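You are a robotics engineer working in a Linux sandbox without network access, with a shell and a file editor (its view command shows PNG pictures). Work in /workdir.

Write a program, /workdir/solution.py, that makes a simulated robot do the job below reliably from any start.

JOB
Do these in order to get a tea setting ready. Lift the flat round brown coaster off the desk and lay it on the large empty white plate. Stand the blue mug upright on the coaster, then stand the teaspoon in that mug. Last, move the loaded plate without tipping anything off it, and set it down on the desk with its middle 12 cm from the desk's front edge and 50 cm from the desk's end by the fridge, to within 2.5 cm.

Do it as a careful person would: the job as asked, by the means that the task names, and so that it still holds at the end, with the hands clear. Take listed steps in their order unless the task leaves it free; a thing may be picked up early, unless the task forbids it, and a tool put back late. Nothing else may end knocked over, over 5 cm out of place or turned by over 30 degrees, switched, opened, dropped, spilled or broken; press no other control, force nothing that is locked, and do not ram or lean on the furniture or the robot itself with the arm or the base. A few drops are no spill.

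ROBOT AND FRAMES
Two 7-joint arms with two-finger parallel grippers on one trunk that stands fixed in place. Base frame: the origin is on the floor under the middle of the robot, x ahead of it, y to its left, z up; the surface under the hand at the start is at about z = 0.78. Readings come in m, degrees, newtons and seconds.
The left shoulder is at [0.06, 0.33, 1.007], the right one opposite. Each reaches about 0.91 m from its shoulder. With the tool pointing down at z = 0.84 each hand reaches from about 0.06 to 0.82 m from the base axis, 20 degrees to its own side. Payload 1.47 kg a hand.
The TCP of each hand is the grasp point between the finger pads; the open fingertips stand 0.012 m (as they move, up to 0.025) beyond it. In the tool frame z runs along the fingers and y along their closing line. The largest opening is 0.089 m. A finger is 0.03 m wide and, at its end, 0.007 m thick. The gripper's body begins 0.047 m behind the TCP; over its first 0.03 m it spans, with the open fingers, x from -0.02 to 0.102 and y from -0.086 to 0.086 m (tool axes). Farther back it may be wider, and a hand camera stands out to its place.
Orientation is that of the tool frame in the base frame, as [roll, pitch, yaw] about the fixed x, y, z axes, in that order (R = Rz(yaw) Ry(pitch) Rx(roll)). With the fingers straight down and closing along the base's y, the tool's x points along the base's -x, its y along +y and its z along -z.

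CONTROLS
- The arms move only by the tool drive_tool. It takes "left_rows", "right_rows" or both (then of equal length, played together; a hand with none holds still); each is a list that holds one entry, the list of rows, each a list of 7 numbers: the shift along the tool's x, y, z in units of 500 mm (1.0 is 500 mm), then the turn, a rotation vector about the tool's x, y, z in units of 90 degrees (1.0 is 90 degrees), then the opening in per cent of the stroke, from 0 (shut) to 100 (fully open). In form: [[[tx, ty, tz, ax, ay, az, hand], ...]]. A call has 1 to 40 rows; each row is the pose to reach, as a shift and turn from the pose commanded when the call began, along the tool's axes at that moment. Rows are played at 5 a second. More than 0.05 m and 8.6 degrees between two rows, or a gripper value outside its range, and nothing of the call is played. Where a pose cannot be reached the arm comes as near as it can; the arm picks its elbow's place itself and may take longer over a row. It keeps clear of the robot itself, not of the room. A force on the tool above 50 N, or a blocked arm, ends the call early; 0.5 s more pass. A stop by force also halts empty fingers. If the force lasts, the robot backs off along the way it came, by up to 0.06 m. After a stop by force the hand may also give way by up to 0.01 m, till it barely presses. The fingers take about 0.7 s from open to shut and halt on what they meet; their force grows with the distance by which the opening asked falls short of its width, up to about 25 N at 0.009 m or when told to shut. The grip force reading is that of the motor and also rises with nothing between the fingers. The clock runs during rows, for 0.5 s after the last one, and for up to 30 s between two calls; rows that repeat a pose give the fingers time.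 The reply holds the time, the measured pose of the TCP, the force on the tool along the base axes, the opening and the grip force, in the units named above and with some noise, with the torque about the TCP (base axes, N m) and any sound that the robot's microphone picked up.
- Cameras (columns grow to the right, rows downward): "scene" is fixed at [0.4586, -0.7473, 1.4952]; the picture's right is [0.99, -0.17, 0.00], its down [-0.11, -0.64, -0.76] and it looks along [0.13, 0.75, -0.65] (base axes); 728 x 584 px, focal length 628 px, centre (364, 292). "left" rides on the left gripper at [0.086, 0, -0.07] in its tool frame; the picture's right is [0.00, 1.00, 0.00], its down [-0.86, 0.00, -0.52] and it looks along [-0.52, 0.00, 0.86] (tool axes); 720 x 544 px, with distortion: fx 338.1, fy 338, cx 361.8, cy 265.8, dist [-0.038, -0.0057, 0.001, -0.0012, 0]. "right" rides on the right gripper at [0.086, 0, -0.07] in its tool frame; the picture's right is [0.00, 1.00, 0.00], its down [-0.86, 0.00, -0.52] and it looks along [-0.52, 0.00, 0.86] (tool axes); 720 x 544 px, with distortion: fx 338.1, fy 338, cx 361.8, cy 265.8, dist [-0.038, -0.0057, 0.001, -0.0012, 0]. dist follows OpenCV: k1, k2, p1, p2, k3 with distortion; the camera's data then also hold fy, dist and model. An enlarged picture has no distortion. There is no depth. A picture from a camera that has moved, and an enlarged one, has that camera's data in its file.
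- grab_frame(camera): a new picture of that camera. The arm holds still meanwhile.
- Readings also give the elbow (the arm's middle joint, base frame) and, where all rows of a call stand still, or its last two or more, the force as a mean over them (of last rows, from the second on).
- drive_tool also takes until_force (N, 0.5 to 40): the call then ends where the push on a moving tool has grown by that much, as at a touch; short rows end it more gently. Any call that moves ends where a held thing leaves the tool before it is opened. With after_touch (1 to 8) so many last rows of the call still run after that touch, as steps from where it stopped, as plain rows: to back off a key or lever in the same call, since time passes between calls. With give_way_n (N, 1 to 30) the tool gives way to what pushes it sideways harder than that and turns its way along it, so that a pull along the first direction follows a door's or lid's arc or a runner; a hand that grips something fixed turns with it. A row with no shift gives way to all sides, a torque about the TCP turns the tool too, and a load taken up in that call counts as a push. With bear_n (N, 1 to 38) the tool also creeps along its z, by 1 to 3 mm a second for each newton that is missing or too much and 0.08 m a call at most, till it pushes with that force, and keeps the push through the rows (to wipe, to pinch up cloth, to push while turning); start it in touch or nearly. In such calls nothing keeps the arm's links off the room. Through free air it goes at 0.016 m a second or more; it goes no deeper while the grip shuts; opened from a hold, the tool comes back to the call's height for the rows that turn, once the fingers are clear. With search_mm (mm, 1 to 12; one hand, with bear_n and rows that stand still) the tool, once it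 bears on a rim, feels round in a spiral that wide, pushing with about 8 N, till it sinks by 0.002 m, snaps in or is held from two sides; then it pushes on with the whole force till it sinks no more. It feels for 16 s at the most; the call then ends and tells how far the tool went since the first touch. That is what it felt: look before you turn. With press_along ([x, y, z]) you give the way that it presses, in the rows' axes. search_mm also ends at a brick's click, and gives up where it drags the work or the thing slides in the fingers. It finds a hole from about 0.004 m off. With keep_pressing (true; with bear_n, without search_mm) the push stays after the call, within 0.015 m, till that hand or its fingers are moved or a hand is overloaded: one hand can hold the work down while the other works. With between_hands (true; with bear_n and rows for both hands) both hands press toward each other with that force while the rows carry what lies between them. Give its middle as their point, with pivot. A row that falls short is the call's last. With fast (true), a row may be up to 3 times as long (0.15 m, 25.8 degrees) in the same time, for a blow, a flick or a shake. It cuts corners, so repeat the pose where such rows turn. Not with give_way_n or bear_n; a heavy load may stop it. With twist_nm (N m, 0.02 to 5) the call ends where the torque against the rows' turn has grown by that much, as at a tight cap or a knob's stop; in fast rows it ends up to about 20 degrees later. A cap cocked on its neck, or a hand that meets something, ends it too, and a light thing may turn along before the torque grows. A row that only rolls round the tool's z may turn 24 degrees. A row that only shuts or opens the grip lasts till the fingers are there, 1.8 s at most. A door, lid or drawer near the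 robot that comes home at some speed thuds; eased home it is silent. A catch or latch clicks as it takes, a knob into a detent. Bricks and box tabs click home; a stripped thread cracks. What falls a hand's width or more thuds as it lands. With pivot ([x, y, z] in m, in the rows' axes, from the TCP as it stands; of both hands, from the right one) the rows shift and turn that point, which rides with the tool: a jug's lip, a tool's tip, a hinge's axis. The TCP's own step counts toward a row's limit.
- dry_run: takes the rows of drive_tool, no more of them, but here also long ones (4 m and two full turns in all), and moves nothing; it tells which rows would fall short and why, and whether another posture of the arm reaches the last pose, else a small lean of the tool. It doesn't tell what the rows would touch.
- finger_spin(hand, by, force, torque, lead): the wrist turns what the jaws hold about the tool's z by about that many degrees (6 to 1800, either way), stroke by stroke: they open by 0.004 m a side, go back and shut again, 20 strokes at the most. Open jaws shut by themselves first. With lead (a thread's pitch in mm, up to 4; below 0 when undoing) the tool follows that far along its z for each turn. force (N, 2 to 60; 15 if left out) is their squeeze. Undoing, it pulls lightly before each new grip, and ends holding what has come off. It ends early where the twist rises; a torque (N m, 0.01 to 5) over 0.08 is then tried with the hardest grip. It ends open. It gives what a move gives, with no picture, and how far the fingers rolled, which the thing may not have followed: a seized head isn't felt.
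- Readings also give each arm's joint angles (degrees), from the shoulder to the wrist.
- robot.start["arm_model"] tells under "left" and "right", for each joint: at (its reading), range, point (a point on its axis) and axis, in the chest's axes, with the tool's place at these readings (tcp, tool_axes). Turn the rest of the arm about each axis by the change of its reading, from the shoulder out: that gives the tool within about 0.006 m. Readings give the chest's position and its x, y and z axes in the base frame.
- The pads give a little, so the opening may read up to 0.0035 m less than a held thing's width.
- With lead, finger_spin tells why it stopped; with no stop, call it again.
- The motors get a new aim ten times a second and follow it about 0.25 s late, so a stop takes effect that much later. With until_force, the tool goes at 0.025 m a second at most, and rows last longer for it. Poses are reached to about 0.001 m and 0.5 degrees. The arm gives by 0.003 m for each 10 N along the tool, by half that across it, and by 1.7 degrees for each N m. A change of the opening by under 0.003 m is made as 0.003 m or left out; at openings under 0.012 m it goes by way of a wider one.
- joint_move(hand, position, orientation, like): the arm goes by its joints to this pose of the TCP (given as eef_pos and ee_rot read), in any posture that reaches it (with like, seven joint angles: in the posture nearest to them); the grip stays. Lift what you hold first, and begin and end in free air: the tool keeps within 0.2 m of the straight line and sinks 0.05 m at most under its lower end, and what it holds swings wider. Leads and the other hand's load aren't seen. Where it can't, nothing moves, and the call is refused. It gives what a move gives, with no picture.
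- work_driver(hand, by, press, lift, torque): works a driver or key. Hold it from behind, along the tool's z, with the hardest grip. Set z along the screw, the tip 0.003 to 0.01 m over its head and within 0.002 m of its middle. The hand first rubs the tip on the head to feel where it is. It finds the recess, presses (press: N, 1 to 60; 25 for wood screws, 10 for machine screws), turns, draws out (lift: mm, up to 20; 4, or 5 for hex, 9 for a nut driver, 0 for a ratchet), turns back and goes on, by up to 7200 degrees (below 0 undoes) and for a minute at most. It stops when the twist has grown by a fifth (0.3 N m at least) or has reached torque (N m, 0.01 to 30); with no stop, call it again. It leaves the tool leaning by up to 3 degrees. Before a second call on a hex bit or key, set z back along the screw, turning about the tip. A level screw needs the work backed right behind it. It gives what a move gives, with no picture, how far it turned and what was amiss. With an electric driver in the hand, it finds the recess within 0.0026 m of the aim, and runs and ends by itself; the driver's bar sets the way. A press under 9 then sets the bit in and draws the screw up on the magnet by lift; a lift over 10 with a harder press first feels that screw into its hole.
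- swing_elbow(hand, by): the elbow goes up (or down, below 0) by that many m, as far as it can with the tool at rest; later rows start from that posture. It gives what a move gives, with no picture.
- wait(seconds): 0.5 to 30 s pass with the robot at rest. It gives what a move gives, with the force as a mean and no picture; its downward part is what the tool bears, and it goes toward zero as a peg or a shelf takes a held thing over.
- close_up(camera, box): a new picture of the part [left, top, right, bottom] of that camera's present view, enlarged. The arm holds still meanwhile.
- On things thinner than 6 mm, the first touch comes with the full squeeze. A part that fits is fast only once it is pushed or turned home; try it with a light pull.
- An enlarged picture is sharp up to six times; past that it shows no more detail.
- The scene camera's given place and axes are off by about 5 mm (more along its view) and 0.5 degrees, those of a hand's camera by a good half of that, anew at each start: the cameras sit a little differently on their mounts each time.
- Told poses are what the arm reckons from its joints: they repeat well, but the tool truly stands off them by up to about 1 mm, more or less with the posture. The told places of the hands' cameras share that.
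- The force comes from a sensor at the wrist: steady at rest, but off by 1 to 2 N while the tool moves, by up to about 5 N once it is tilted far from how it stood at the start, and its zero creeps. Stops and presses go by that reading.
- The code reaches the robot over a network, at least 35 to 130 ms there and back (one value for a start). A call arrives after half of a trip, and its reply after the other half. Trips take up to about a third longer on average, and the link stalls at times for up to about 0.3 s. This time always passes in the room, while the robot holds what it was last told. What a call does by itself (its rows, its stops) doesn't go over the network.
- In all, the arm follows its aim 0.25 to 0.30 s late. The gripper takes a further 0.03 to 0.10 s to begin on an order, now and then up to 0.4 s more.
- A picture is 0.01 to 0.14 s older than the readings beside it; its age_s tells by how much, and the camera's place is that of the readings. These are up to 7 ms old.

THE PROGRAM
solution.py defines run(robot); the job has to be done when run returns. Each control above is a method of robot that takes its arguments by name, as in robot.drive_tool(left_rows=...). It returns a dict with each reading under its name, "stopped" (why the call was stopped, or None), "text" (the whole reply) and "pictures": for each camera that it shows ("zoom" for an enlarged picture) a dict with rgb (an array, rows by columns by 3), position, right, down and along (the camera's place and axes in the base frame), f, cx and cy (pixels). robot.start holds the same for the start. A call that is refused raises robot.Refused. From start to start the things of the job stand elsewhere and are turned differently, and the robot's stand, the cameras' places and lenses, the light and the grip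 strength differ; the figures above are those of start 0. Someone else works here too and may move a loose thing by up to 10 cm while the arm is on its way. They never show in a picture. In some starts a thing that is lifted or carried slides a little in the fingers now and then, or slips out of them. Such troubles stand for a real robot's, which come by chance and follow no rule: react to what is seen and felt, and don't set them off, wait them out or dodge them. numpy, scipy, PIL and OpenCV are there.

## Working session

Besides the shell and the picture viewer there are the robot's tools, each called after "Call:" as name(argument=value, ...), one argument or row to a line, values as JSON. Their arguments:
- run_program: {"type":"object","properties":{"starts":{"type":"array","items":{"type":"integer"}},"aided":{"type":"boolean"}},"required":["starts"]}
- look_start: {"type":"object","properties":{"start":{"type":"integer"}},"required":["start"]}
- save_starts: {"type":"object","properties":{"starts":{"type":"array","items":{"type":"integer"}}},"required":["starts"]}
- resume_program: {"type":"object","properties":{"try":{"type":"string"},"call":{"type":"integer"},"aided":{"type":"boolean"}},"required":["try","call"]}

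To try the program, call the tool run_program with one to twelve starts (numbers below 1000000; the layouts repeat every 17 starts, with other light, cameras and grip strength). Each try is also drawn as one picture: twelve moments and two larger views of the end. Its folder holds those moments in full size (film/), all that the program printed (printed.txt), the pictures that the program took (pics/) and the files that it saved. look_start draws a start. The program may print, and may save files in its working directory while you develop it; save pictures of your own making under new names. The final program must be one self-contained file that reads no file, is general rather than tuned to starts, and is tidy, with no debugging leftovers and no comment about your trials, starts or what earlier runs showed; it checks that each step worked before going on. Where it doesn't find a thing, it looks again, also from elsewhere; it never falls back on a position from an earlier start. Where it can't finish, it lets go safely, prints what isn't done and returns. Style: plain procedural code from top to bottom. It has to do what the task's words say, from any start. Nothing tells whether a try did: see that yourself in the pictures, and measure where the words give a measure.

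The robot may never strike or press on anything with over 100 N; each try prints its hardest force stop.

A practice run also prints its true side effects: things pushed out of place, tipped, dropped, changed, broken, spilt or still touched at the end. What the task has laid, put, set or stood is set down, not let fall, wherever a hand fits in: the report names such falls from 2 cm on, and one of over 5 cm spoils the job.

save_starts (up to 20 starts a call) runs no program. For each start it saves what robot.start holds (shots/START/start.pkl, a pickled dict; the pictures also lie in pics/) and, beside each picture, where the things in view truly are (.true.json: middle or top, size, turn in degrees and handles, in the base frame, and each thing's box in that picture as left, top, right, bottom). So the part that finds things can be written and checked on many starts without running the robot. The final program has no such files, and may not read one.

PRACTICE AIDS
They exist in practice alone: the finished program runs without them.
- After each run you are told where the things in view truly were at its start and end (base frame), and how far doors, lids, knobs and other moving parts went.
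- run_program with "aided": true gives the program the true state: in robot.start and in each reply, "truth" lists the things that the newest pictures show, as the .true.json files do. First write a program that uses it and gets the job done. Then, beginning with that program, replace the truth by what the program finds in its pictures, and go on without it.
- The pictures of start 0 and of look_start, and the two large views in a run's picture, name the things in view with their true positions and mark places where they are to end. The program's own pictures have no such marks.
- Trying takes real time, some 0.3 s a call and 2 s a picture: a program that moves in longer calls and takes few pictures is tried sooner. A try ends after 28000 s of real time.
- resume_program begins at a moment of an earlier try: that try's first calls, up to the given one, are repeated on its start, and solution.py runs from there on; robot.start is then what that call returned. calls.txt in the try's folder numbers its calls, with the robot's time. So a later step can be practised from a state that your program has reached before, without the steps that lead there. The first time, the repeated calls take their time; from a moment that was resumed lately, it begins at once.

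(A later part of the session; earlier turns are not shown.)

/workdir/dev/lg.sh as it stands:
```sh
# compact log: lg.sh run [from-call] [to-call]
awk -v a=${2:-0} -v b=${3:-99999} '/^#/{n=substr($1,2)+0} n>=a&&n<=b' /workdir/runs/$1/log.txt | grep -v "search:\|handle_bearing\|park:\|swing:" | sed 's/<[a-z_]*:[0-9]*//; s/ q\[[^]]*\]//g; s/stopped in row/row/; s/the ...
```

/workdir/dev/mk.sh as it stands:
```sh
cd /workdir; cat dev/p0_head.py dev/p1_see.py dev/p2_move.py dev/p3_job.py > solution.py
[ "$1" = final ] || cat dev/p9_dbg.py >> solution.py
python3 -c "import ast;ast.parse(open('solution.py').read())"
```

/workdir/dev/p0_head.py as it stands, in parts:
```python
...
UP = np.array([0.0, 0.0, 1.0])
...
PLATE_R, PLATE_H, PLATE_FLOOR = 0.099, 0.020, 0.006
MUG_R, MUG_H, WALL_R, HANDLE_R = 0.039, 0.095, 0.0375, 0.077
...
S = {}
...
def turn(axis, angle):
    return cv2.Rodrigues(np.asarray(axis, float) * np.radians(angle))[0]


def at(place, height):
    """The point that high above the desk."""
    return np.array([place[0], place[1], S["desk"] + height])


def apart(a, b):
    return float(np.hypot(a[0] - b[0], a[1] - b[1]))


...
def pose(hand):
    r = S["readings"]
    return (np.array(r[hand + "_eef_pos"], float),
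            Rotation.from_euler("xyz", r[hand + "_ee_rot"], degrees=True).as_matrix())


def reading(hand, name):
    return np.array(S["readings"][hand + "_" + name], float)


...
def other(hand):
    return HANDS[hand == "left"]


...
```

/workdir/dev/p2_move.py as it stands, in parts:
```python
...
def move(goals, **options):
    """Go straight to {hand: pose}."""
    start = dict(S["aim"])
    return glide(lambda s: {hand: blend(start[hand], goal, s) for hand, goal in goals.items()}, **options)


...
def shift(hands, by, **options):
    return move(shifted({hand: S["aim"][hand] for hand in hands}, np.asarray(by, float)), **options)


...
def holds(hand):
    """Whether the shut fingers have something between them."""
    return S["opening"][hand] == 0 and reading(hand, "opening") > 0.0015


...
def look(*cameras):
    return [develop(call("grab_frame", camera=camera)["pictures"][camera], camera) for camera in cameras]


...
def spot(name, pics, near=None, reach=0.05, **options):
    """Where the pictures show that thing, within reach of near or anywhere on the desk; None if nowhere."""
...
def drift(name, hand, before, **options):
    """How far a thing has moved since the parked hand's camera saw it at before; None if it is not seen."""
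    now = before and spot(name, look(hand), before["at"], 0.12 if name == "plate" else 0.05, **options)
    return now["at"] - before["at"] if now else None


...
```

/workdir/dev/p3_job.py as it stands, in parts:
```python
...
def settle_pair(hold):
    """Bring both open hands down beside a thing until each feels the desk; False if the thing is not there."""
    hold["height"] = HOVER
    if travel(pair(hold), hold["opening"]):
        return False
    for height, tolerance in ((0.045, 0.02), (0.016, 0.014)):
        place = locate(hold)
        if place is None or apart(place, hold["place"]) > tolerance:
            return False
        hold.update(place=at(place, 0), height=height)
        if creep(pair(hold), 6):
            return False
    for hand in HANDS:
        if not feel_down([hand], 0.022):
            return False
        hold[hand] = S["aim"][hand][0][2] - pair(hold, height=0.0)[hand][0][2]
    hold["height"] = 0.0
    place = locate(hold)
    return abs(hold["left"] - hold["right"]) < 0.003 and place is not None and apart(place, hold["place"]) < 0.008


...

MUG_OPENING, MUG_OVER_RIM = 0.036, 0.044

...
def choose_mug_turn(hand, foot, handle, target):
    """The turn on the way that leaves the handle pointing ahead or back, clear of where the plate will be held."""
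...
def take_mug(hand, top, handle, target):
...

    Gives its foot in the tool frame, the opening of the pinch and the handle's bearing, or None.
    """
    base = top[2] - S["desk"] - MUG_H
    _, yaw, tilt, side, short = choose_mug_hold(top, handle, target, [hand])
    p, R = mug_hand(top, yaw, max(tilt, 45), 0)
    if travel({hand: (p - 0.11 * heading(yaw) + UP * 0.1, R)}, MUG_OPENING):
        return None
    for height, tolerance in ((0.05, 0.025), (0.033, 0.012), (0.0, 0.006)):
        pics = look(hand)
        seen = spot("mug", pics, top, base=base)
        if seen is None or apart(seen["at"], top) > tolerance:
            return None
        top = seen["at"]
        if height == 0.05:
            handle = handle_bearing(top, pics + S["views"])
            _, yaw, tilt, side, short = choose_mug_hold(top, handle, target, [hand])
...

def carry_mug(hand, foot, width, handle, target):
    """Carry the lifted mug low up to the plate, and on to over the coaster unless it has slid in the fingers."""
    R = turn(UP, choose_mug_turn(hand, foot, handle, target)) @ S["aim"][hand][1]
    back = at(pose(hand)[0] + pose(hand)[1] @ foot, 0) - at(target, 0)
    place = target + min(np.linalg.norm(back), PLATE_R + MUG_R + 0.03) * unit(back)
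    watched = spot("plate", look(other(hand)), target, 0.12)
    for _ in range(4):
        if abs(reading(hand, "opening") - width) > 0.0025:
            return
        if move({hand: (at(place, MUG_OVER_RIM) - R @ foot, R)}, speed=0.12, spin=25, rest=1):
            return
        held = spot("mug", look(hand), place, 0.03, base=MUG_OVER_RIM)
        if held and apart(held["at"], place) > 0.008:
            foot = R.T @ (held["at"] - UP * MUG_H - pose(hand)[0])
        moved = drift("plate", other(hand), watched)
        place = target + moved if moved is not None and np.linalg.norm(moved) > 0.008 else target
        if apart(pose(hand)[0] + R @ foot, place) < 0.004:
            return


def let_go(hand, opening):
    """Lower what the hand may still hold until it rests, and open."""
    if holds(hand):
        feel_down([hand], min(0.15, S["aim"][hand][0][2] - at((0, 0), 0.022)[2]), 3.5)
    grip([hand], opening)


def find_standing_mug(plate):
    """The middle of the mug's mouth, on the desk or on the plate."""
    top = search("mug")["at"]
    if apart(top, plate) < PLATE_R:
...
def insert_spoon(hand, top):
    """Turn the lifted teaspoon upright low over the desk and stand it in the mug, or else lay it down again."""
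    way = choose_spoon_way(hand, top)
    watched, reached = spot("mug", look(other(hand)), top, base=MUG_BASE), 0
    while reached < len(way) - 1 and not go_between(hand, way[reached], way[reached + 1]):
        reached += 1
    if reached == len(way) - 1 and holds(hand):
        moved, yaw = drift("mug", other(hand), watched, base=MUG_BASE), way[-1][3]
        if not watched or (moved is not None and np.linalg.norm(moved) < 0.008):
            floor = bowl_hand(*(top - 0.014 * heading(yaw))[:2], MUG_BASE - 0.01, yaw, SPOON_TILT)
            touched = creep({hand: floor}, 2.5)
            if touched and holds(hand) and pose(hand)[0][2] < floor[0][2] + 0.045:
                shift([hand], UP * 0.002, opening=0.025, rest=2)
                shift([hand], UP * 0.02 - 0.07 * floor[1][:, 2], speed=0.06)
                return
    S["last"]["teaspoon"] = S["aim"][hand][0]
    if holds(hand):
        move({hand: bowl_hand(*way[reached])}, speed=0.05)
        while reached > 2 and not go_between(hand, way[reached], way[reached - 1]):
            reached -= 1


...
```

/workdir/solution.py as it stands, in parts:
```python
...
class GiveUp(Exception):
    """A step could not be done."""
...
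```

```bash
cd /workdir && python3 - <<'EOF'
import glob
def sub(a,b):
    fs=[f for f in glob.glob('dev/p[0-3]_*.py') if a in open(f).read()]; assert len(fs)==1,(a,fs)
    s=open(fs[0]).read(); assert s.count(a)==1,a; open(fs[0],'w').write(s.replace(a,b))
def between(a,b,new):
    f='dev/p3_job.py'; s=open(f).read(); i=s.index(a); j=s.index(b,i); open(f,'w').write(s[:i]+new+s[j:])
sub('abs(hold["left"] - hold["right"]) < 0.003','abs(hold["left"] - hold["right"]) < 0.005')
sub('((0.05, 0.025), (0.033, 0.012), (0.0, 0.006))','((0.05, 0.025), (0.033, 0.012), (0.0, 0.01))')
sub('moved is not None and np.linalg.norm(moved) < 0.008):','moved is not None and np.linalg.norm(moved) < 0.012):')
sub('MUG_OPENING, MUG_OVER_RIM = 0.036, 0.044','MUG_OPENING, MUG_OVER_RIM, MUG_WELL_OVER_RIM = 0.036, 0.046, 0.06')
between('def carry_mug','def let_go','''def carry_mug(hand, foot, width, handle, target):
    """Carry the lifted mug low up to the plate, and on to over the coaster unless it has slid in the fingers.

    A mug that hangs too low would shove the plate. So at first it only just crosses the rim, and it goes on
    higher unless the plate is seen to have stayed put.
    """
    R = turn(UP, choose_mug_turn(hand, foot, handle, target)) @ S["aim"][hand][1]
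    watched = spot("plate", look(other(hand)), target, 0.12)
    middle, height, stayed, at_rim = target, MUG_OVER_RIM, True, PLATE_R + MUG_R
    for short in (at_rim + 0.03, at_rim - 0.02, 0, 0, 0):
        here = pose(hand)[0] + pose(hand)[1] @ foot
        far, slid = apart(here, middle), abs(reading(hand, "opening") - width) > 0.0025
        if not holds(hand) or far < 0.004 or (slid and far > at_rim):
            return
        if (slid or not stayed) and height < MUG_WELL_OVER_RIM:
            height = MUG_WELL_OVER_RIM
            shift([hand], UP * (MUG_WELL_OVER_RIM - MUG_OVER_RIM), speed=0.06)
        place = middle + min(1, short / far) * (here - middle)
        if move({hand: (at(place, height) - R @ foot, R)}, speed=0.12, spin=25, rest=1):
            return
        held = spot("mug", look(hand), place, 0.03, base=height)
        if held and apart(held["at"], place) > 0.008:
            foot = R.T @ (held["at"] - UP * MUG_H - pose(hand)[0])
        moved = drift("plate", other(hand), watched)
        stayed = moved is not None and np.linalg.norm(moved) < 0.008
        if moved is not None:
            middle = target if stayed else target + moved


''')
EOF
sh dev/mk.sh; awk 'length>120' dev/p[0-3]_*.py | wc -l; grep -n "OVER_RIM" dev/p3_job.py | cut -c1-140
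```

```text
0
257:MUG_OPENING, MUG_OVER_RIM, MUG_WELL_OVER_RIM = 0.036, 0.046, 0.06
344:    middle, height, stayed, at_rim = target, MUG_OVER_RIM, True, PLATE_R + MUG_R
350:        if (slid or not stayed) and height < MUG_WELL_OVER_RIM:
351:            height = MUG_WELL_OVER_RIM
352:            shift([hand], UP * (MUG_WELL_OVER_RIM - MUG_OVER_RIM), speed=0.06)
```

```bash
cd /workdir && sh dev/mk.sh && cat >> solution.py <<'EOF'
_cm=carry_mug
def carry_mug(hand,foot,width,handle,target):
    R=pose(hand)[1]
    return _cm(hand,foot+R.T@(UP*0.031),width,handle,target)
def stand_spoon(): raise GiveUp('test ends here')
EOF
```

```text
(no output)
```

Call:
resume_program(
  try="037_start4016",
  call=72,
  aided=true,
)

```text
start 4016: the program ran to its end; ended at 140 s after 46 calls; force stops 0; side effects: none; picture: runs/044_start4016/film.png
truly, at the start (base frame, m): coaster middle [0.536, 0.283, 0.783], turned 141.0 degrees; side plate middle [0.428, -0.131, 0.79], turned 86.0 degrees; mug middle [0.722, 0.2, 0.827], turned -134.0 degrees; teaspoon middle [0.485, -0.456, 0.787], turned -88.0 degrees; desk top fridge end top [0.69, 0.21, 0.78], turned -90.0 degrees
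truly, at the end (base frame, m): coaster middle [0.425, -0.142, 0.789], turned 139.0 degrees; side plate middle [0.419, -0.142, 0.79], turned 85.0 degrees; mug middle [0.413, -0.146, 0.84], turned -174.0 degrees; teaspoon middle [0.485, -0.456, 0.787], turned -88.0 degrees; desk top fridge end top [0.69, 0.21, 0.78], turned -90.0 degrees; green rag middle [0.453, 0.509, 0.787], its own corners [[0.347, 0.581, 0.783], [0.349, 0.566, 0.79], [0.526, 0.6, 0.79], [0.525, 0.603, 0.783]], 53% lying open; lid middle [0.73, -0.55, 0.978], turned -82.0 degrees; plum drink bottle middle [0.73, -0.55, 0.881], turned -82.0 degrees
truly, parts that move: wide desk drawer slides from 0 (shut) to 340 (open) mm: 0 at the start, 0 to 0 on the way, 0 at the end; chair seat turns from 0 (shut) to 360 (open) degrees: 0 at the start, 0 to 0 on the way, 0 at the end; top desk drawer slides from 0 (shut) to 340 (open) mm: 0 at the start, 0 to 0 on the way, 0 at the end; middle desk drawer slides from 0 (shut) to 340 (open) mm: 0 at the start, 0 to 0 on the way, 0 at the end
Not done: teaspoon in the mug, plate at its place, setting whole at the end (test ends here).
END calls 46 t 139.8
```

```bash
cd /workdir && grep -v "search:\|handle_bearing\|park:\|swing:" runs/044_start4016/log.txt | sed -n '/carry_mug/,$p' | sed 's/<[a-z_]*:[0-9]*//; s/ q\[[^]]*\]//g' | cut -c1-150 | head -50; sh dev/mk.sh
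```

```text
   see plate carry_mug:1037 r #21 [0.432 -0.131] 0.90 err [4 0]
      T mug [0.513, 0.005, 0.836] -176.0 tilt 5 [0.782, 0.89]
#22 t116 carry_mug:1048 l p[0.5518 0.0349 0.8885] F[-0.4 0.1 -2.7] o0.0084 
   see mug carry_mug:1050 l #23 NONE
   see plate drift:675 r #24 [0.431 -0.130] 0.91 err [3 1]
      T coaster [0.425, -0.141, 0.789] 139.0 tilt 0 [0.786, 0.792]
      T side plate [0.419, -0.142, 0.79] 85.0 tilt 0 [0.78, 0.8]
      T mug [0.485, -0.036, 0.835] -176.0 tilt 5 [0.781, 0.888]
#25 t118 carry_mug:1048 l p[0.5238 -0.0071 0.8880] F[-0.1 0.1 -2.7] o0.0084 
   see mug carry_mug:1050 l #26 NONE
   see plate drift:675 r #27 [0.421 -0.140] 0.90 err [2 2]
      T mug [0.486, -0.036, 0.85] -176.0 tilt 5 [0.796, 0.903]
#28 t119 carry_mug:1046 l p[0.5243 -0.0072 0.9025] F[-0.3 0.0 -2.6] o0.0084 
      T mug [0.409, -0.143, 0.85] -176.0 tilt 5 [0.796, 0.903]
#29 t122 carry_mug:1048 l p[0.4482 -0.1147 0.9025] F[0.0 -0.2 -2.8] o0.0084 
   see mug carry_mug:1050 l #30 NONE
   see plate drift:675 r #31 [0.423 -0.140] 0.90 err [4 2]
      T mug [0.409, -0.143, 0.841] -176.0 tilt 5 [0.788, 0.894]
#32 t124 feel_down:547 l p[0.4480 -0.1140 0.8935] F[-0.1 -0.2 -2.8] o0.0084 STOP stopped in row 9 (left hand): the force on the tool changed by as muc
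      T mug [0.413, -0.146, 0.84] -174.0 tilt 0 [0.792, 0.887]
#33 t125 grip:537 l p[0.4475 -0.1145 0.8935] F[0.0 0.1 0.4] o0.0360 
#34 t127 rise:570 l p[0.4484 -0.1144 1.0308] F[-0.5 0.0 -0.3] o0.0360 
   see mug find_standing_mug:1070 lrs #39 [0.433 -0.142] 0.73 err [1 2]
#41 t134 travel:596 r p[0.3881 -0.1585 1.0299] F[0.5 0.6 -0.5] o0.0885 
#43 t136 grip:537 r p[0.3881 -0.1585 1.0299] F[0.6 0.5 -0.5] o0.0000 
   see plate inspect_setting:1079 r #42 [0.423 -0.141] 0.81 err [4 1]
   see mug inspect_setting:1079 r #42 [0.433 -0.139] 0.79 err [1 5]
   choose streak_in_mug 0.09342637846154346
Not done: teaspoon in the mug, plate at its place, setting whole at the end (test ends here).
END calls 46 t 139.8
```

Call:
run_program(
  starts=[4016,4019],
  aided=true,
)

```text
start 4016: the program ran to its end; ended at 303 s after 206 calls; force stops 0; side effects: none; picture: runs/045_start4016/film.png
truly, at the start (base frame, m): coaster middle [0.536, 0.283, 0.783], turned 141.0 degrees; side plate middle [0.428, -0.131, 0.79], turned 86.0 degrees; mug middle [0.722, 0.2, 0.827], turned -134.0 degrees; teaspoon middle [0.485, -0.456, 0.787], turned -88.0 degrees; desk top fridge end top [0.69, 0.21, 0.78], turned -90.0 degrees
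truly, at the end (base frame, m): coaster middle [0.464, 0.113, 0.789], turned 142.0 degrees; side plate middle [0.461, 0.113, 0.79], turned 86.0 degrees; mug middle [0.448, 0.112, 0.84], turned -175.0 degrees; teaspoon middle [0.471, 0.13, 0.861], turned -72.0 degrees; desk top fridge end top [0.69, 0.21, 0.78], turned -90.0 degrees; green rag middle [0.453, 0.509, 0.787], its own corners [[0.347, 0.581, 0.783], [0.349, 0.566, 0.79], [0.526, 0.6, 0.79], [0.525, 0.603, 0.783]], 53% lying open; lid middle [0.73, -0.55, 0.978], turned -82.0 degrees; plum drink bottle middle [0.73, -0.55, 0.881], turned -82.0 degrees
truly, parts that move: chair seat turns from 0 (shut) to 360 (open) degrees: 0 at the start, 0 to 0 on the way, 0 at the end; top desk drawer slides from 0 (shut) to 340 (open) mm: 0 at the start, 0 to 0 on the way, 0 at the end
The tea setting is ready.
END calls 206 t 302.9

start 4019: the program ran to its end; ended at 253 s after 161 calls; force stops 0; side effects: none; picture: runs/045_start4019/film.png
truly, at the start (base frame, m): coaster middle [0.673, 0.167, 0.783], turned 167.0 degrees; side plate middle [0.795, -0.017, 0.79], turned -179.0 degrees; mug middle [0.934, 0.175, 0.827], turned 90.0 degrees; teaspoon middle [0.492, -0.273, 0.787], turned 41.0 degrees; desk top fridge end top [0.74, 0.26, 0.78], turned -90.0 degrees
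truly, at the end (base frame, m): coaster middle [0.516, 0.175, 0.789], turned -168.0 degrees; side plate middle [0.515, 0.173, 0.79], turned -158.0 degrees; mug middle [0.5, 0.188, 0.84], turned 147.0 degrees; teaspoon middle [0.517, 0.199, 0.862], turned -86.0 degrees; desk top fridge end top [0.74, 0.26, 0.78], turned -90.0 degrees; green rag middle [0.503, 0.559, 0.787], its own corners [[0.397, 0.631, 0.783], [0.399, 0.616, 0.79], [0.576, 0.65, 0.79], [0.575, 0.653, 0.783]], 53% lying open
truly, parts that move: wide desk drawer slides from 0 (shut) to 340 (open) mm: 0 at the start, 0 to 0 on the way, 0 at the end; chair seat turns from 0 (shut) to 360 (open) degrees: 0 at the start, 0 to 0 on the way, 0 at the end; top desk drawer slides from 0 (shut) to 340 (open) mm: 0 at the start, 0 to 0 on the way, 0 at the end
The tea setting is ready.
END calls 161 t 253.4
```

```bash
cd /workdir && cat dev/sum.py | head -40; python3 dev/sum.py 045; grep -v "search:\|handle_bearing\|park:\|swing:" runs/045_start4016/log.txt | grep "T mug\|carry_mug\|drift\|take_mug" | sed 's/<[a-z_]*:[0-9]*//; s/ q\[[^]]*\]//g' | cut -c1-110 | grep -v "see mug take_mug" | head -50
```

```text
# summary of runs: sum.py 016 017
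import sys,glob,re,numpy as np
for pre in sys.argv[1:]:
  for d in sorted(glob.glob(f'/workdir/runs/{pre}_*'),key=lambda d:int(d.split('start')[-1])):
    L=open(d+'/log.txt').read().split('\n')
    n=lambda p:sum(bool(re.search(p,l)) for l in L)
    ev=[]; T={'side plate':(np.zeros(3),0,0)}; low={}
    for l in L:
        m=re.match(r'\s+T (.*?) \[(.*?)\] (\S+) tilt (\d+)',l)
        if m: T[m.group(1)]=(np.array(eval(m.group(2))),float(m.group(3)),int(m.group(4)))
        if 'STOP' in l and 'as much as was asked' not in l: ev.append(l.split()[0]+' '+l.split()[2].split(':')[0]+' '+l.split('STOP')[1][11:60])
        if 'REFUSED' in l or ' TXT ' in l: ev.append(l.strip()[:110])
        if l.endswith('NONE') and 'stand_mug:' not in l.split('<')[0] and 'handle_b' not in l: ev.append(' '.join(l.split()[1:]))
        m=re.search(r'(\S+) err \[(-?\d+) (-?\d+)\]',l)
        if m and l.split()[0]=='see' and 'handle_b' not in l:
            e=np.hypot(*map(float,m.groups()[1:]))
            if e>(20 if 'search' in l else 13): ev.append(' '.join(l.split()[1:]))
    ax=T['mug'][0]-0.019*np.array([np.cos(np.radians(T['mug'][1])),np.sin(np.radians(T['mug'][1])),0]) if 'mug' in T else 0
    off=lambda a,b:round(1000*np.hypot(*(a-b)[:2]))
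    print(d.split('/')[-1],'c%d m%d s%d p%d slide%d'%(n(r'^#.*travel.*settle_pair')-n('choose_plate_hold'),n(r'^#.*travel.*take_mug'),n(r'^#.*travel.*take_spoon'),n('choose_plate_hold'),n(r'^#.*travel.*slide')),
      'off c%d m%d'%(off(T['coaster'][0],T['side plate'][0]),off(ax,T['coaster'][0])),'streak',*[round(float(l.split()[-1]),2) for l in L if 'streak_in' in l],*[l for l in L if l.startswith(('Not','Still'))])
    for e in ev[:10]: print('     ',e)
045_start4016 c1 m1 s3 p1 slide0 off c3 m3 streak 0.11 0.1 0.11 0.11 0.28 0.29 0.29 0.31
      #91 go_between  row 4 (right hand): the held thing left the tool
      fallen teaspoon find_fallen_spoon:1266<stand_spoon:1279 r #101 NONE
      #113 take_spoon  row 6 (right hand): the held thing left the tool
      fallen teaspoon find_fallen_spoon:1266<stand_spoon:1279 r #123 NONE
045_start4019 c1 m1 s1 p1 slide0 off c2 m4 streak 0.06 0.06 0.27 0.28 0.25 0.27
#41 t62 travel:596 l p[0.6133 0.2348 0.9830] F[0.0 0.1 0.7] o0.0363 
#43 t64 take_mug:1014 l p[0.7302 0.2455 0.9231] F[-0.2 0.0 0.4] o0.0363 
#45 t66 take_mug:1016 l p[0.7355 0.2479 0.9059] F[-0.1 -0.3 0.0] o0.0363 
#47 t68 take_mug:1016 l p[0.7369 0.2482 0.8731] F[-0.4 -0.2 0.4] o0.0363 
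#50 t70 grip:537 l p[0.7368 0.2487 0.8735] F[-0.3 -0.8 0.4] o0.0093 
      T mug [0.714, 0.203, 0.862] -134.0 tilt 1 [0.814, 0.91]
#51 t72 take_mug:1024 l p[0.7294 0.2500 0.9083] F[-0.3 -0.2 -2.7] o0.0093 
   see plate carry_mug:1037 r #52 [0.432 -0.129] 0.91 err [4 2]
      T mug [0.523, -0.004, 0.873] -175.0 tilt 0 [0.825, 0.921]
#53 t76 carry_mug:1048 l p[0.5656 0.0221 0.9192] F[0.0 -0.3 -2.8] o0.0093 
   see mug carry_mug:1050 l #54 [0.544 0.002] 0.81 err [2 5]
   see plate drift:675 r #55 [0.431 -0.130] 0.91 err [3 1]
      T mug [0.492, -0.041, 0.873] -175.0 tilt 0 [0.825, 0.921]
#56 t78 carry_mug:1048 l p[0.5337 -0.0155 0.9196] F[-0.4 0.3 -3.0] o0.0093 
   see mug carry_mug:1050 l #57 [0.512 -0.036] 0.81 err [1 3]
   see plate drift:675 r #58 [0.431 -0.130] 0.87 err [3 1]
      T mug [0.415, -0.132, 0.873] -175.0 tilt 0 [0.825, 0.921]
#59 t80 carry_mug:1048 l p[0.4569 -0.1064 0.9198] F[0.2 0.0 -3.0] o0.0093 
   see mug carry_mug:1050 l #60 [0.435 -0.126] 0.81 err [1 4]
   see plate drift:675 r #61 [0.431 -0.130] 0.88 err [3 1]
      T mug [0.415, -0.132, 0.84] -175.0 tilt 0 [0.792, 0.888]
   see mug drift:675 l #142 [0.434 -0.125] 0.77 err [-0 5]
      T mug [0.415, -0.131, 0.859] -175.0 tilt 1 [0.811, 0.908]
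      T mug [0.448, 0.112, 0.859] -175.0 tilt 1 [0.811, 0.908]
      T mug [0.448, 0.112, 0.84] -175.0 tilt 1 [0.792, 0.889]
```

```bash
cd /workdir && python3 - <<'EOF'
f='dev/p3_job.py'; s=open(f).read()
def between(a,b,new):
    global s
    i=s.index(a); j=s.index(b,i); s=s[:i]+new+s[j:]
between('def carry_mug','def let_go','''def carry_mug(hand, foot, width, handle, target):
    """Carry the lifted mug low up to the plate, and on to over the coaster unless it has slid in the fingers.

    A mug that hangs too low would shove the plate. So at first it only just crosses the rim, and it goes on
    higher unless both it and the plate are seen where they should be.
    """
    R = turn(UP, choose_mug_turn(hand, foot, handle, target)) @ S["aim"][hand][1]
    watched = spot("plate", look(other(hand)), target, 0.12)
    middle, height, doubt, at_rim = target, MUG_OVER_RIM, False, PLATE_R + MUG_R
    for short in (at_rim + 0.03, at_rim - 0.02, 0, 0, 0):
        here = pose(hand)[0] + pose(hand)[1] @ foot
        far, slid = apart(here, middle), abs(reading(hand, "opening") - width) > 0.0025
        if not holds(hand) or far < 0.004 or (slid and far > at_rim):
            return
        if (slid or doubt) and height < MUG_WELL_OVER_RIM:
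            shift([hand], UP * (MUG_WELL_OVER_RIM - height), speed=0.06)
            height = MUG_WELL_OVER_RIM
        place = middle + min(1, short / far) * (here - middle)
        if move({hand: (at(place, height) - R @ foot, R)}, speed=0.12, spin=25, rest=1):
            return
        held = spot("mug", look(hand), place, 0.03, base=height)
        if held and apart(held["at"], place) > 0.008:
            foot = R.T @ (held["at"] - UP * MUG_H - pose(hand)[0])
        moved = drift("plate", other(hand), watched)
        doubt = held is None or moved is None
        if moved is not None and apart(target + moved, middle) > 0.008:
            middle, doubt = target + moved, True


''')
open(f,'w').write(s)
EOF
sh dev/mk.sh
```

```text
(no output)
```

Call:
run_program(
  starts=[500,501,502,503,504,505,506,507,508,509,510,511],
  aided=true,
)

```text
start 500: the program ran to its end; ended at 354 s after 241 calls; force stops 0; side effects: none; picture: runs/046_start500/film.png
truly, at the start (base frame, m): coaster middle [0.673, 0.167, 0.783], turned 167.0 degrees; side plate middle [0.795, -0.017, 0.79], turned -179.0 degrees; mug middle [0.934, 0.175, 0.827], turned 90.0 degrees; teaspoon middle [0.492, -0.273, 0.787], turned 41.0 degrees; desk top fridge end top [0.74, 0.26, 0.78], turned -90.0 degrees
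truly, at the end (base frame, m): coaster middle [0.514, 0.173, 0.789], turned -162.0 degrees; side plate middle [0.516, 0.172, 0.79], turned -168.0 degrees; mug middle [0.529, 0.192, 0.839], turned 54.0 degrees; teaspoon middle [0.524, 0.2, 0.864], turned -94.0 degrees; desk top fridge end top [0.74, 0.26, 0.78], turned -90.0 degrees; green rag middle [0.503, 0.559, 0.787], its own corners [[0.397, 0.631, 0.783], [0.399, 0.616, 0.79], [0.576, 0.65, 0.79], [0.575, 0.653, 0.783]], 53% lying open
truly, parts that move: wide desk drawer slides from 0 (shut) to 340 (open) mm: 0 at the start, 0 to 0 on the way, 0 at the end; chair seat turns from 0 (shut) to 360 (open) degrees: 0 at the start, 0 to 0 on the way, 0 at the end; top desk drawer slides from 0 (shut) to 340 (open) mm: 0 at the start, 0 to 0 on the way, 0 at the end
The tea setting is ready.
END calls 241 t 354.2

start 501: the program ran to its end; ended at 229 s after 160 calls; force stops 0; side effects: none; picture: runs/046_start501/film.png
truly, at the start (base frame, m): coaster middle [0.463, 0.182, 0.783], turned -155.0 degrees; side plate middle [0.622, -0.034, 0.79], turned -95.0 degrees; mug middle [0.929, 0.256, 0.827], turned -152.0 degrees; teaspoon middle [0.437, -0.323, 0.787], turned -170.0 degrees; desk top fridge end top [0.69, 0.21, 0.78], turned -90.0 degrees
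truly, at the end (base frame, m): coaster middle [0.464, 0.12, 0.789], turned -154.0 degrees; side plate middle [0.464, 0.118, 0.79], turned -95.0 degrees; mug middle [0.446, 0.122, 0.84], turned 174.0 degrees; teaspoon middle [0.47, 0.14, 0.862], turned -103.0 degrees; desk top fridge end top [0.69, 0.21, 0.78], turned -90.0 degrees; green rag middle [0.453, 0.509, 0.787], its own corners [[0.346, 0.581, 0.783], [0.349, 0.566, 0.79], [0.526, 0.6, 0.79], [0.525, 0.603, 0.783]], 53% lying open; lid middle [0.73, -0.55, 0.978], turned -82.0 degrees; plum drink bottle middle [0.73, -0.55, 0.881], turned -82.0 degrees
truly, parts that move: wide desk drawer slides from 0 (shut) to 340 (open) mm: 0 at the start, 0 to 0 on the way, 0 at the end; chair seat turns from 0 (shut) to 360 (open) degrees: 0 at the start, 0 to 0 on the way, 0 at the end
The tea setting is ready.
END calls 160 t 229.1

start 502: the program ran to its end; ended at 235 s after 162 calls; force stops 0; side effects: none; picture: runs/046_start502/film.png
truly, at the start (base frame, m): coaster middle [0.635, 0.304, 0.783], turned -149.0 degrees; side plate middle [0.536, -0.048, 0.79], turned 1.0 degrees; mug middle [0.744, 0.145, 0.827], turned 88.0 degrees; teaspoon middle [0.398, -0.308, 0.787], turned -127.0 degrees; desk top fridge end top [0.69, 0.21, 0.78], turned -90.0 degrees
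truly, at the end (base frame, m): coaster middle [0.46, 0.125, 0.789], turned -149.0 degrees; side plate middle [0.462, 0.122, 0.79], turned 1.0 degrees; mug middle [0.474, 0.136, 0.84], turned 27.0 degrees; teaspoon middle [0.461, 0.147, 0.861], turned -101.0 degrees; desk top fridge end top [0.69, 0.21, 0.78], turned -90.0 degrees; green rag middle [0.453, 0.509, 0.787], its own corners [[0.347, 0.581, 0.783], [0.349, 0.566, 0.79], [0.526, 0.6, 0.79], [0.525, 0.603, 0.783]], 53% lying open; plum drink bottle middle [0.73, -0.55, 0.881], turned -82.0 degrees
truly, parts that move: wide desk drawer slides from 0 (shut) to 340 (open) mm: 0 at the start, 0 to 0 on the way, 0 at the end; chair seat turns from 0 (shut) to 360 (open) degrees: 0 at the start, 0 to 0 on the way, 0 at the end
The tea setting is ready.
END calls 162 t 235.2

start 503: the program ran to its end; ended at 256 s after 175 calls; force stops 0; side effects: none; picture: runs/046_start503/film.png
truly, at the start (base frame, m): coaster middle [0.448, 0.234, 0.783], turned -124.0 degrees; side plate middle [0.519, -0.07, 0.79], turned -5.0 degrees; mug middle [0.829, 0.07, 0.827], turned -122.0 degrees; teaspoon middle [0.504, -0.436, 0.787], turned 25.0 degrees; desk top fridge end top [0.69, 0.21, 0.78], turned -90.0 degrees
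truly, at the end (base frame, m): coaster middle [0.455, 0.125, 0.789], turned -124.0 degrees; side plate middle [0.455, 0.124, 0.79], turned -4.0 degrees; mug middle [0.439, 0.123, 0.84], turned -163.0 degrees; teaspoon middle [0.46, 0.149, 0.863], turned -98.0 degrees; desk top fridge end top [0.69, 0.21, 0.78], turned -90.0 degrees; green rag middle [0.453, 0.509, 0.787], its own corners [[0.347, 0.581, 0.783], [0.349, 0.566, 0.79], [0.526, 0.6, 0.79], [0.525, 0.603, 0.783]], 53% lying open; lid middle [0.73, -0.55, 0.978], turned -82.0 degrees; plum drink bottle middle [0.73, -0.55, 0.881], turned -82.0 degrees
truly, parts that move: chair seat turns from 0 (shut) to 360 (open) degrees: 0 at the start, 0 to 0 on the way, 0 at the end
The tea setting is ready.
END calls 175 t 256.2

start 504: the program ran to its end; ended at 245 s after 165 calls; force stops 0; side effects: none; picture: runs/046_start504/film.png
truly, at the start (base frame, m): coaster middle [0.44, 0.109, 0.783], turned 8.0 degrees; side plate middle [0.676, 0.11, 0.79], turned 95.0 degrees; mug middle [0.642, 0.345, 0.827], turned -128.0 degrees; teaspoon middle [0.548, -0.374, 0.787], turned -175.0 degrees; desk top fridge end top [0.69, 0.21, 0.78], turned -90.0 degrees
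truly, at the end (base frame, m): coaster middle [0.46, 0.125, 0.789], turned 9.0 degrees; side plate middle [0.456, 0.127, 0.79], turned 95.0 degrees; mug middle [0.446, 0.117, 0.84], turned -149.0 degrees; teaspoon middle [0.461, 0.147, 0.862], turned -99.0 degrees; desk top fridge end top [0.69, 0.21, 0.78], turned -90.0 degrees; green rag middle [0.453, 0.509, 0.787], its own corners [[0.347, 0.581, 0.783], [0.349, 0.566, 0.79], [0.526, 0.6, 0.79], [0.525, 0.603, 0.783]], 53% lying open; lid middle [0.73, -0.55, 0.978], turned -82.0 degrees; plum drink bottle middle [0.73, -0.55, 0.881], turned -82.0 degrees
truly, parts that move: chair seat turns from 0 (shut) to 360 (open) degrees: 0 at the start, 0 to 0 on the way, 0 at the end; surface cleaner bottle trigger turns from 0 (shut) to 20 (open) degrees: -0 at the start, -0 to -0 on the way, -0 at the end
The tea setting is ready.
END calls 165 t 244.9

start 505: the program ran to its end; ended at 275 s after 179 calls; force stops 0; side effects: none; picture: runs/046_start505/film.png
truly, at the start (base frame, m): coaster middle [0.431, 0.072, 0.783], turned -150.0 degrees; side plate middle [0.736, -0.041, 0.79], turned 82.0 degrees; mug middle [0.665, 0.273, 0.827], turned -1.0 degrees; teaspoon middle [0.414, -0.153, 0.787], turned -134.0 degrees; desk top fridge end top [0.69, 0.26, 0.78], turned -90.0 degrees
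truly, at the end (base frame, m): coaster middle [0.46, 0.166, 0.789], turned -125.0 degrees; side plate middle [0.459, 0.17, 0.79], turned 106.0 degrees; mug middle [0.479, 0.159, 0.84], turned -4.0 degrees; teaspoon middle [0.46, 0.177, 0.861], turned -104.0 degrees; desk top fridge end top [0.69, 0.26, 0.78], turned -90.0 degrees; lid middle [0.73, -0.5, 0.978], turned -82.0 degrees; green rag middle [0.453, 0.559, 0.787], its own corners [[0.347, 0.631, 0.783], [0.349, 0.616, 0.79], [0.526, 0.65, 0.79], [0.525, 0.653, 0.783]], 53% lying open; plum drink bottle middle [0.73, -0.5, 0.881], turned -82.0 degrees
truly, parts that move: chair seat turns from 0 (shut) to 360 (open) degrees: 0 at the start, 0 to 0 on the way, 0 at the end; top desk drawer slides from 0 (shut) to 340 (open) mm: 0 at the start, 0 to 0 on the way, 0 at the end
The tea setting is ready.
END calls 179 t 274.9

start 506: the program ran to its end; ended at 272 s after 179 calls; force stops 0; side effects: none; picture: runs/046_start506/film.png
truly, at the start (base frame, m): coaster middle [0.423, 0.014, 0.783], turned -85.0 degrees; side plate middle [0.706, -0.049, 0.79], turned 10.0 degrees; mug middle [0.594, 0.198, 0.827], turned 5.0 degrees; teaspoon middle [0.487, -0.458, 0.787], turned 78.0 degrees; desk top fridge end top [0.69, 0.21, 0.78], turned -90.0 degrees
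truly, at the end (base frame, m): coaster middle [0.459, 0.125, 0.789], turned -75.0 degrees; side plate middle [0.462, 0.124, 0.79], turned 19.0 degrees; mug middle [0.476, 0.126, 0.84], turned -1.0 degrees; teaspoon middle [0.462, 0.145, 0.861], turned -96.0 degrees; desk top fridge end top [0.69, 0.21, 0.78], turned -90.0 degrees; green rag middle [0.453, 0.509, 0.787], its own corners [[0.347, 0.581, 0.783], [0.349, 0.566, 0.79], [0.526, 0.6, 0.79], [0.525, 0.603, 0.783]], 53% lying open; lid middle [0.73, -0.55, 0.978], turned -82.0 degrees; plum drink bottle middle [0.73, -0.55, 0.881], turned -82.0 degrees
truly, parts that move: wide desk drawer slides from 0 (shut) to 340 (open) mm: 0 at the start, 0 to 0 on the way, 0 at the end; top desk drawer slides from 0 (shut) to 340 (open) mm: 0 at the start, 0 to 0 on the way, 0 at the end; chair seat turns from 0 (shut) to 360 (open) degrees: 0 at the start, 0 to 0 on the way, 0 at the end
The tea setting is ready.
END calls 179 t 271.6

start 507: the program ran to its end; ended at 234 s after 160 calls; force stops 0; side effects: none; picture: runs/046_start507/film.png
truly, at the start (base frame, m): coaster middle [0.464, 0.228, 0.783], turned 28.0 degrees; side plate middle [0.571, -0.069, 0.79], turned 174.0 degrees; mug middle [0.929, 0.173, 0.827], turned -3.0 degrees; teaspoon middle [0.441, -0.305, 0.787], turned -108.0 degrees; desk top fridge end top [0.69, 0.21, 0.78], turned -90.0 degrees
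truly, at the end (base frame, m): coaster middle [0.462, 0.122, 0.789], turned 28.0 degrees; side plate middle [0.463, 0.123, 0.79], turned 174.0 degrees; mug middle [0.477, 0.11, 0.84], turned -31.0 degrees; teaspoon middle [0.466, 0.137, 0.861], turned -107.0 degrees; desk top fridge end top [0.69, 0.21, 0.78], turned -90.0 degrees; green rag middle [0.453, 0.509, 0.787], its own corners [[0.347, 0.581, 0.783], [0.349, 0.566, 0.79], [0.526, 0.6, 0.79], [0.525, 0.603, 0.783]], 53% lying open; lid middle [0.73, -0.55, 0.978], turned -82.0 degrees; plum drink bottle middle [0.73, -0.55, 0.881], turned -82.0 degrees
truly, parts that move: chair seat turns from 0 (shut) to 360 (open) degrees: 0 at the start, 0 to 0 on the way, 0 at the end
The tea setting is ready.
END calls 160 t 233.6

start 508: the program ran to its end; ended at 395 s after 254 calls; force stops 0; side effects: none; picture: runs/046_start508/film.png
truly, at the start (base frame, m): coaster middle [0.472, 0.152, 0.783], turned 148.0 degrees; side plate middle [0.549, -0.159, 0.79], turned -99.0 degrees; mug middle [0.828, -0.006, 0.827], turned 164.0 degrees; teaspoon middle [0.482, -0.327, 0.787], turned 18.0 degrees; desk top fridge end top [0.69, 0.21, 0.78], turned -90.0 degrees
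truly, at the end (base frame, m): coaster middle [0.456, 0.125, 0.789], turned 148.0 degrees; side plate middle [0.456, 0.128, 0.79], turned -99.0 degrees; mug middle [0.441, 0.142, 0.84], turned 138.0 degrees; teaspoon middle [0.464, 0.146, 0.861], turned -110.0 degrees; desk top fridge end top [0.69, 0.21, 0.78], turned -90.0 degrees; green rag middle [0.453, 0.509, 0.787], its own corners [[0.347, 0.581, 0.783], [0.349, 0.566, 0.79], [0.526, 0.6, 0.79], [0.525, 0.603, 0.783]], 53% lying open; lid middle [0.73, -0.55, 0.978], turned -82.0 degrees; plum drink bottle middle [0.73, -0.55, 0.881], turned -82.0 degrees
truly, parts that move: chair seat turns from 0 (shut) to 360 (open) degrees: 0 at the start, 0 to 0 on the way, 0 at the end; top desk drawer slides from 0 (shut) to 340 (open) mm: 0 at the start, 0 to 0 on the way, 0 at the end; middle desk drawer slides from 0 (shut) to 340 (open) mm: 0 at the start, 0 to 0 on the way, 0 at the end
The tea setting is ready.
END calls 254 t 394.9

start 509: the program ran to its end; ended at 237 s after 159 calls; force stops 0; side effects: none; picture: runs/046_start509/film.png
truly, at the start (base frame, m): coaster middle [0.427, 0.333, 0.783], turned -41.0 degrees; side plate middle [0.544, -0.013, 0.79], turned 99.0 degrees; mug middle [0.758, 0.024, 0.827], turned 15.0 degrees; teaspoon middle [0.591, -0.285, 0.787], turned 113.0 degrees; desk top fridge end top [0.69, 0.21, 0.78], turned -90.0 degrees
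truly, at the end (base frame, m): coaster middle [0.462, 0.117, 0.789], turned -42.0 degrees; side plate middle [0.464, 0.121, 0.79], turned 99.0 degrees; mug middle [0.479, 0.116, 0.84], turned 4.0 degrees; teaspoon middle [0.461, 0.132, 0.86], turned -101.0 degrees; desk top fridge end top [0.69, 0.21, 0.78], turned -90.0 degrees; green rag middle [0.453, 0.509, 0.787], its own corners [[0.347, 0.581, 0.783], [0.349, 0.566, 0.79], [0.526, 0.6, 0.79], [0.525, 0.603, 0.783]], 53% lying open; lid middle [0.73, -0.55, 0.978], turned -82.0 degrees; plum drink bottle middle [0.73, -0.55, 0.881], turned -82.0 degrees
truly, parts that move: chair seat turns from 0 (shut) to 360 (open) degrees: 0 at the start, 0 to 0 on the way, 0 at the end; top desk drawer slides from 0 (shut) to 340 (open) mm: 0 at the start, 0 to 0 on the way, 0 at the end; surface cleaner bottle trigger turns from 0 (shut) to 20 (open) degrees: -0 at the start, -0 to -0 on the way, -0 at the end
The tea setting is ready.
END calls 159 t 237.4

start 510: the program ran to its end; ended at 280 s after 204 calls; force stops 0; side effects: none; picture: runs/046_start510/film.png
truly, at the start (base frame, m): coaster middle [0.482, 0.204, 0.783], turned -38.0 degrees; side plate middle [0.594, -0.025, 0.79], turned 81.0 degrees; mug middle [0.917, 0.137, 0.827], turned -160.0 degrees; teaspoon middle [0.523, -0.289, 0.787], turned -159.0 degrees; desk top fridge end top [0.69, 0.21, 0.78], turned -90.0 degrees
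truly, at the end (base frame, m): coaster middle [0.453, 0.122, 0.789], turned -40.0 degrees; side plate middle [0.454, 0.122, 0.79], turned 81.0 degrees; mug middle [0.439, 0.122, 0.84], turned 169.0 degrees; teaspoon middle [0.465, 0.14, 0.863], turned -112.0 degrees; desk top fridge end top [0.69, 0.21, 0.78], turned -90.0 degrees; green rag middle [0.453, 0.509, 0.787], its own corners [[0.346, 0.581, 0.783], [0.349, 0.566, 0.79], [0.526, 0.6, 0.79], [0.525, 0.603, 0.783]], 53% lying open; lid middle [0.73, -0.55, 0.978], turned -82.0 degrees; plum drink bottle middle [0.73, -0.55, 0.881], turned -82.0 degrees
truly, parts that move: chair seat turns from 0 (shut) to 360 (open) degrees: 0 at the start, 0 to 0 on the way, 0 at the end
The tea setting is ready.
END calls 204 t 280.5

start 511: the program ran to its end; ended at 261 s after 182 calls; force stops 0; side effects: none; picture: runs/046_start511/film.png
truly, at the start (base frame, m): coaster middle [0.547, 0.369, 0.783], turned -44.0 degrees; side plate middle [0.526, 0.059, 0.79], turned -170.0 degrees; mug middle [0.727, 0.079, 0.827], turned 144.0 degrees; teaspoon middle [0.489, -0.272, 0.787], turned -42.0 degrees; desk top fridge end top [0.69, 0.26, 0.78], turned -90.0 degrees
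truly, at the end (base frame, m): coaster middle [0.461, 0.169, 0.789], turned -44.0 degrees; side plate middle [0.462, 0.167, 0.79], turned -170.0 degrees; mug middle [0.448, 0.175, 0.84], turned 149.0 degrees; teaspoon middle [0.465, 0.183, 0.86], turned -89.0 degrees; desk top fridge end top [0.69, 0.26, 0.78], turned -90.0 degrees; lid middle [0.73, -0.5, 0.978], turned -82.0 degrees; green rag middle [0.453, 0.559, 0.787], its own corners [[0.347, 0.631, 0.783], [0.349, 0.616, 0.79], [0.526, 0.65, 0.79], [0.525, 0.653, 0.783]], 53% lying open; plum drink bottle middle [0.73, -0.5, 0.881], turned -82.0 degrees
truly, parts that move: wide desk drawer slides from 0 (shut) to 340 (open) mm: 0 at the start, 0 to 0 on the way, 0 at the end; chair seat turns from 0 (shut) to 360 (open) degrees: 0 at the start, 0 to 0 on the way, 0 at the end
The tea setting is ready.
END calls 182 t 260.7
```

```bash
cd /workdir && python3 dev/sum.py 046 | cut -c1-150
```

```text
046_start500 c2 m3 s1 p1 slide0 off c2 m4 streak 0.06 0.06 0.06 0.2 0.22 0.25 0.25
      coaster locate:818<settle_pair:839 lr #22 NONE
      TXT left hand out of reach, approached as far as the arm can: row 11 (row 11: the arm is stretched; short by 0
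      mug carry_mug:1050<stand_mug:1104 l #102 [0.773 -0.009] 0.76 err [-17 0]
      mug carry_mug:1050<stand_mug:1104 l #105 [0.793 -0.013] 0.76 err [-17 -0]
046_start501 c1 m1 s1 p1 slide0 off c2 m2 streak 0.08 0.07 0.26 0.26 0.19 0.17
046_start502 c1 m1 s1 p1 slide0 off c4 m2 streak 0.09 0.09 0.27 0.26 0.23 0.21
046_start503 c1 m2 s1 p1 slide0 off c1 m4 streak 0.09 0.1 0.27 0.25 0.19 0.19
046_start504 c1 m1 s1 p1 slide0 off c4 m4 streak 0.07 0.07 0.25 0.27 0.23 0.22
046_start505 c2 m1 s1 p1 slide0 off c4 m7 streak 0.06 0.07 0.28 0.28 0.32 0.31
046_start506 c2 m1 s1 p1 slide0 off c3 m3 streak 0.06 0.07 0.24 0.24 0.23 0.19
      coaster locate:818<settle_pair:839 lr #22 NONE
046_start507 c1 m1 s1 p1 slide0 off c1 m3 streak 0.08 0.08 0.31 0.3 0.21 0.2
046_start508 c1 m2 s3 p1 slide0 off c3 m4 streak 0.09 0.08 0.08 0.08 0.08 0.23 0.24 0.17 0.17
      fallen teaspoon find_fallen_spoon:1266<stand_spoon:1279 r #123 NONE
      #141 go_between  row 4 (right hand): the held thing left the tool
      fallen teaspoon find_fallen_spoon:1266<stand_spoon:1279 r #171 NONE
046_start509 c1 m1 s1 p1 slide0 off c4 m4 streak 0.09 0.1 0.32 0.34 0.26 0.26
046_start510 c2 m2 s1 p1 slide0 off c1 m6 streak 0.08 0.08 0.29 0.3 0.2 0.22
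      coaster locate:818<settle_pair:839 lr #22 NONE
046_start511 c1 m2 s1 p1 slide0 off c3 m6 streak 0.09 0.1 0.28 0.27 0.25 0.25
      #52 carry_mug  row 4 (left hand): the held thing left the tool;
```

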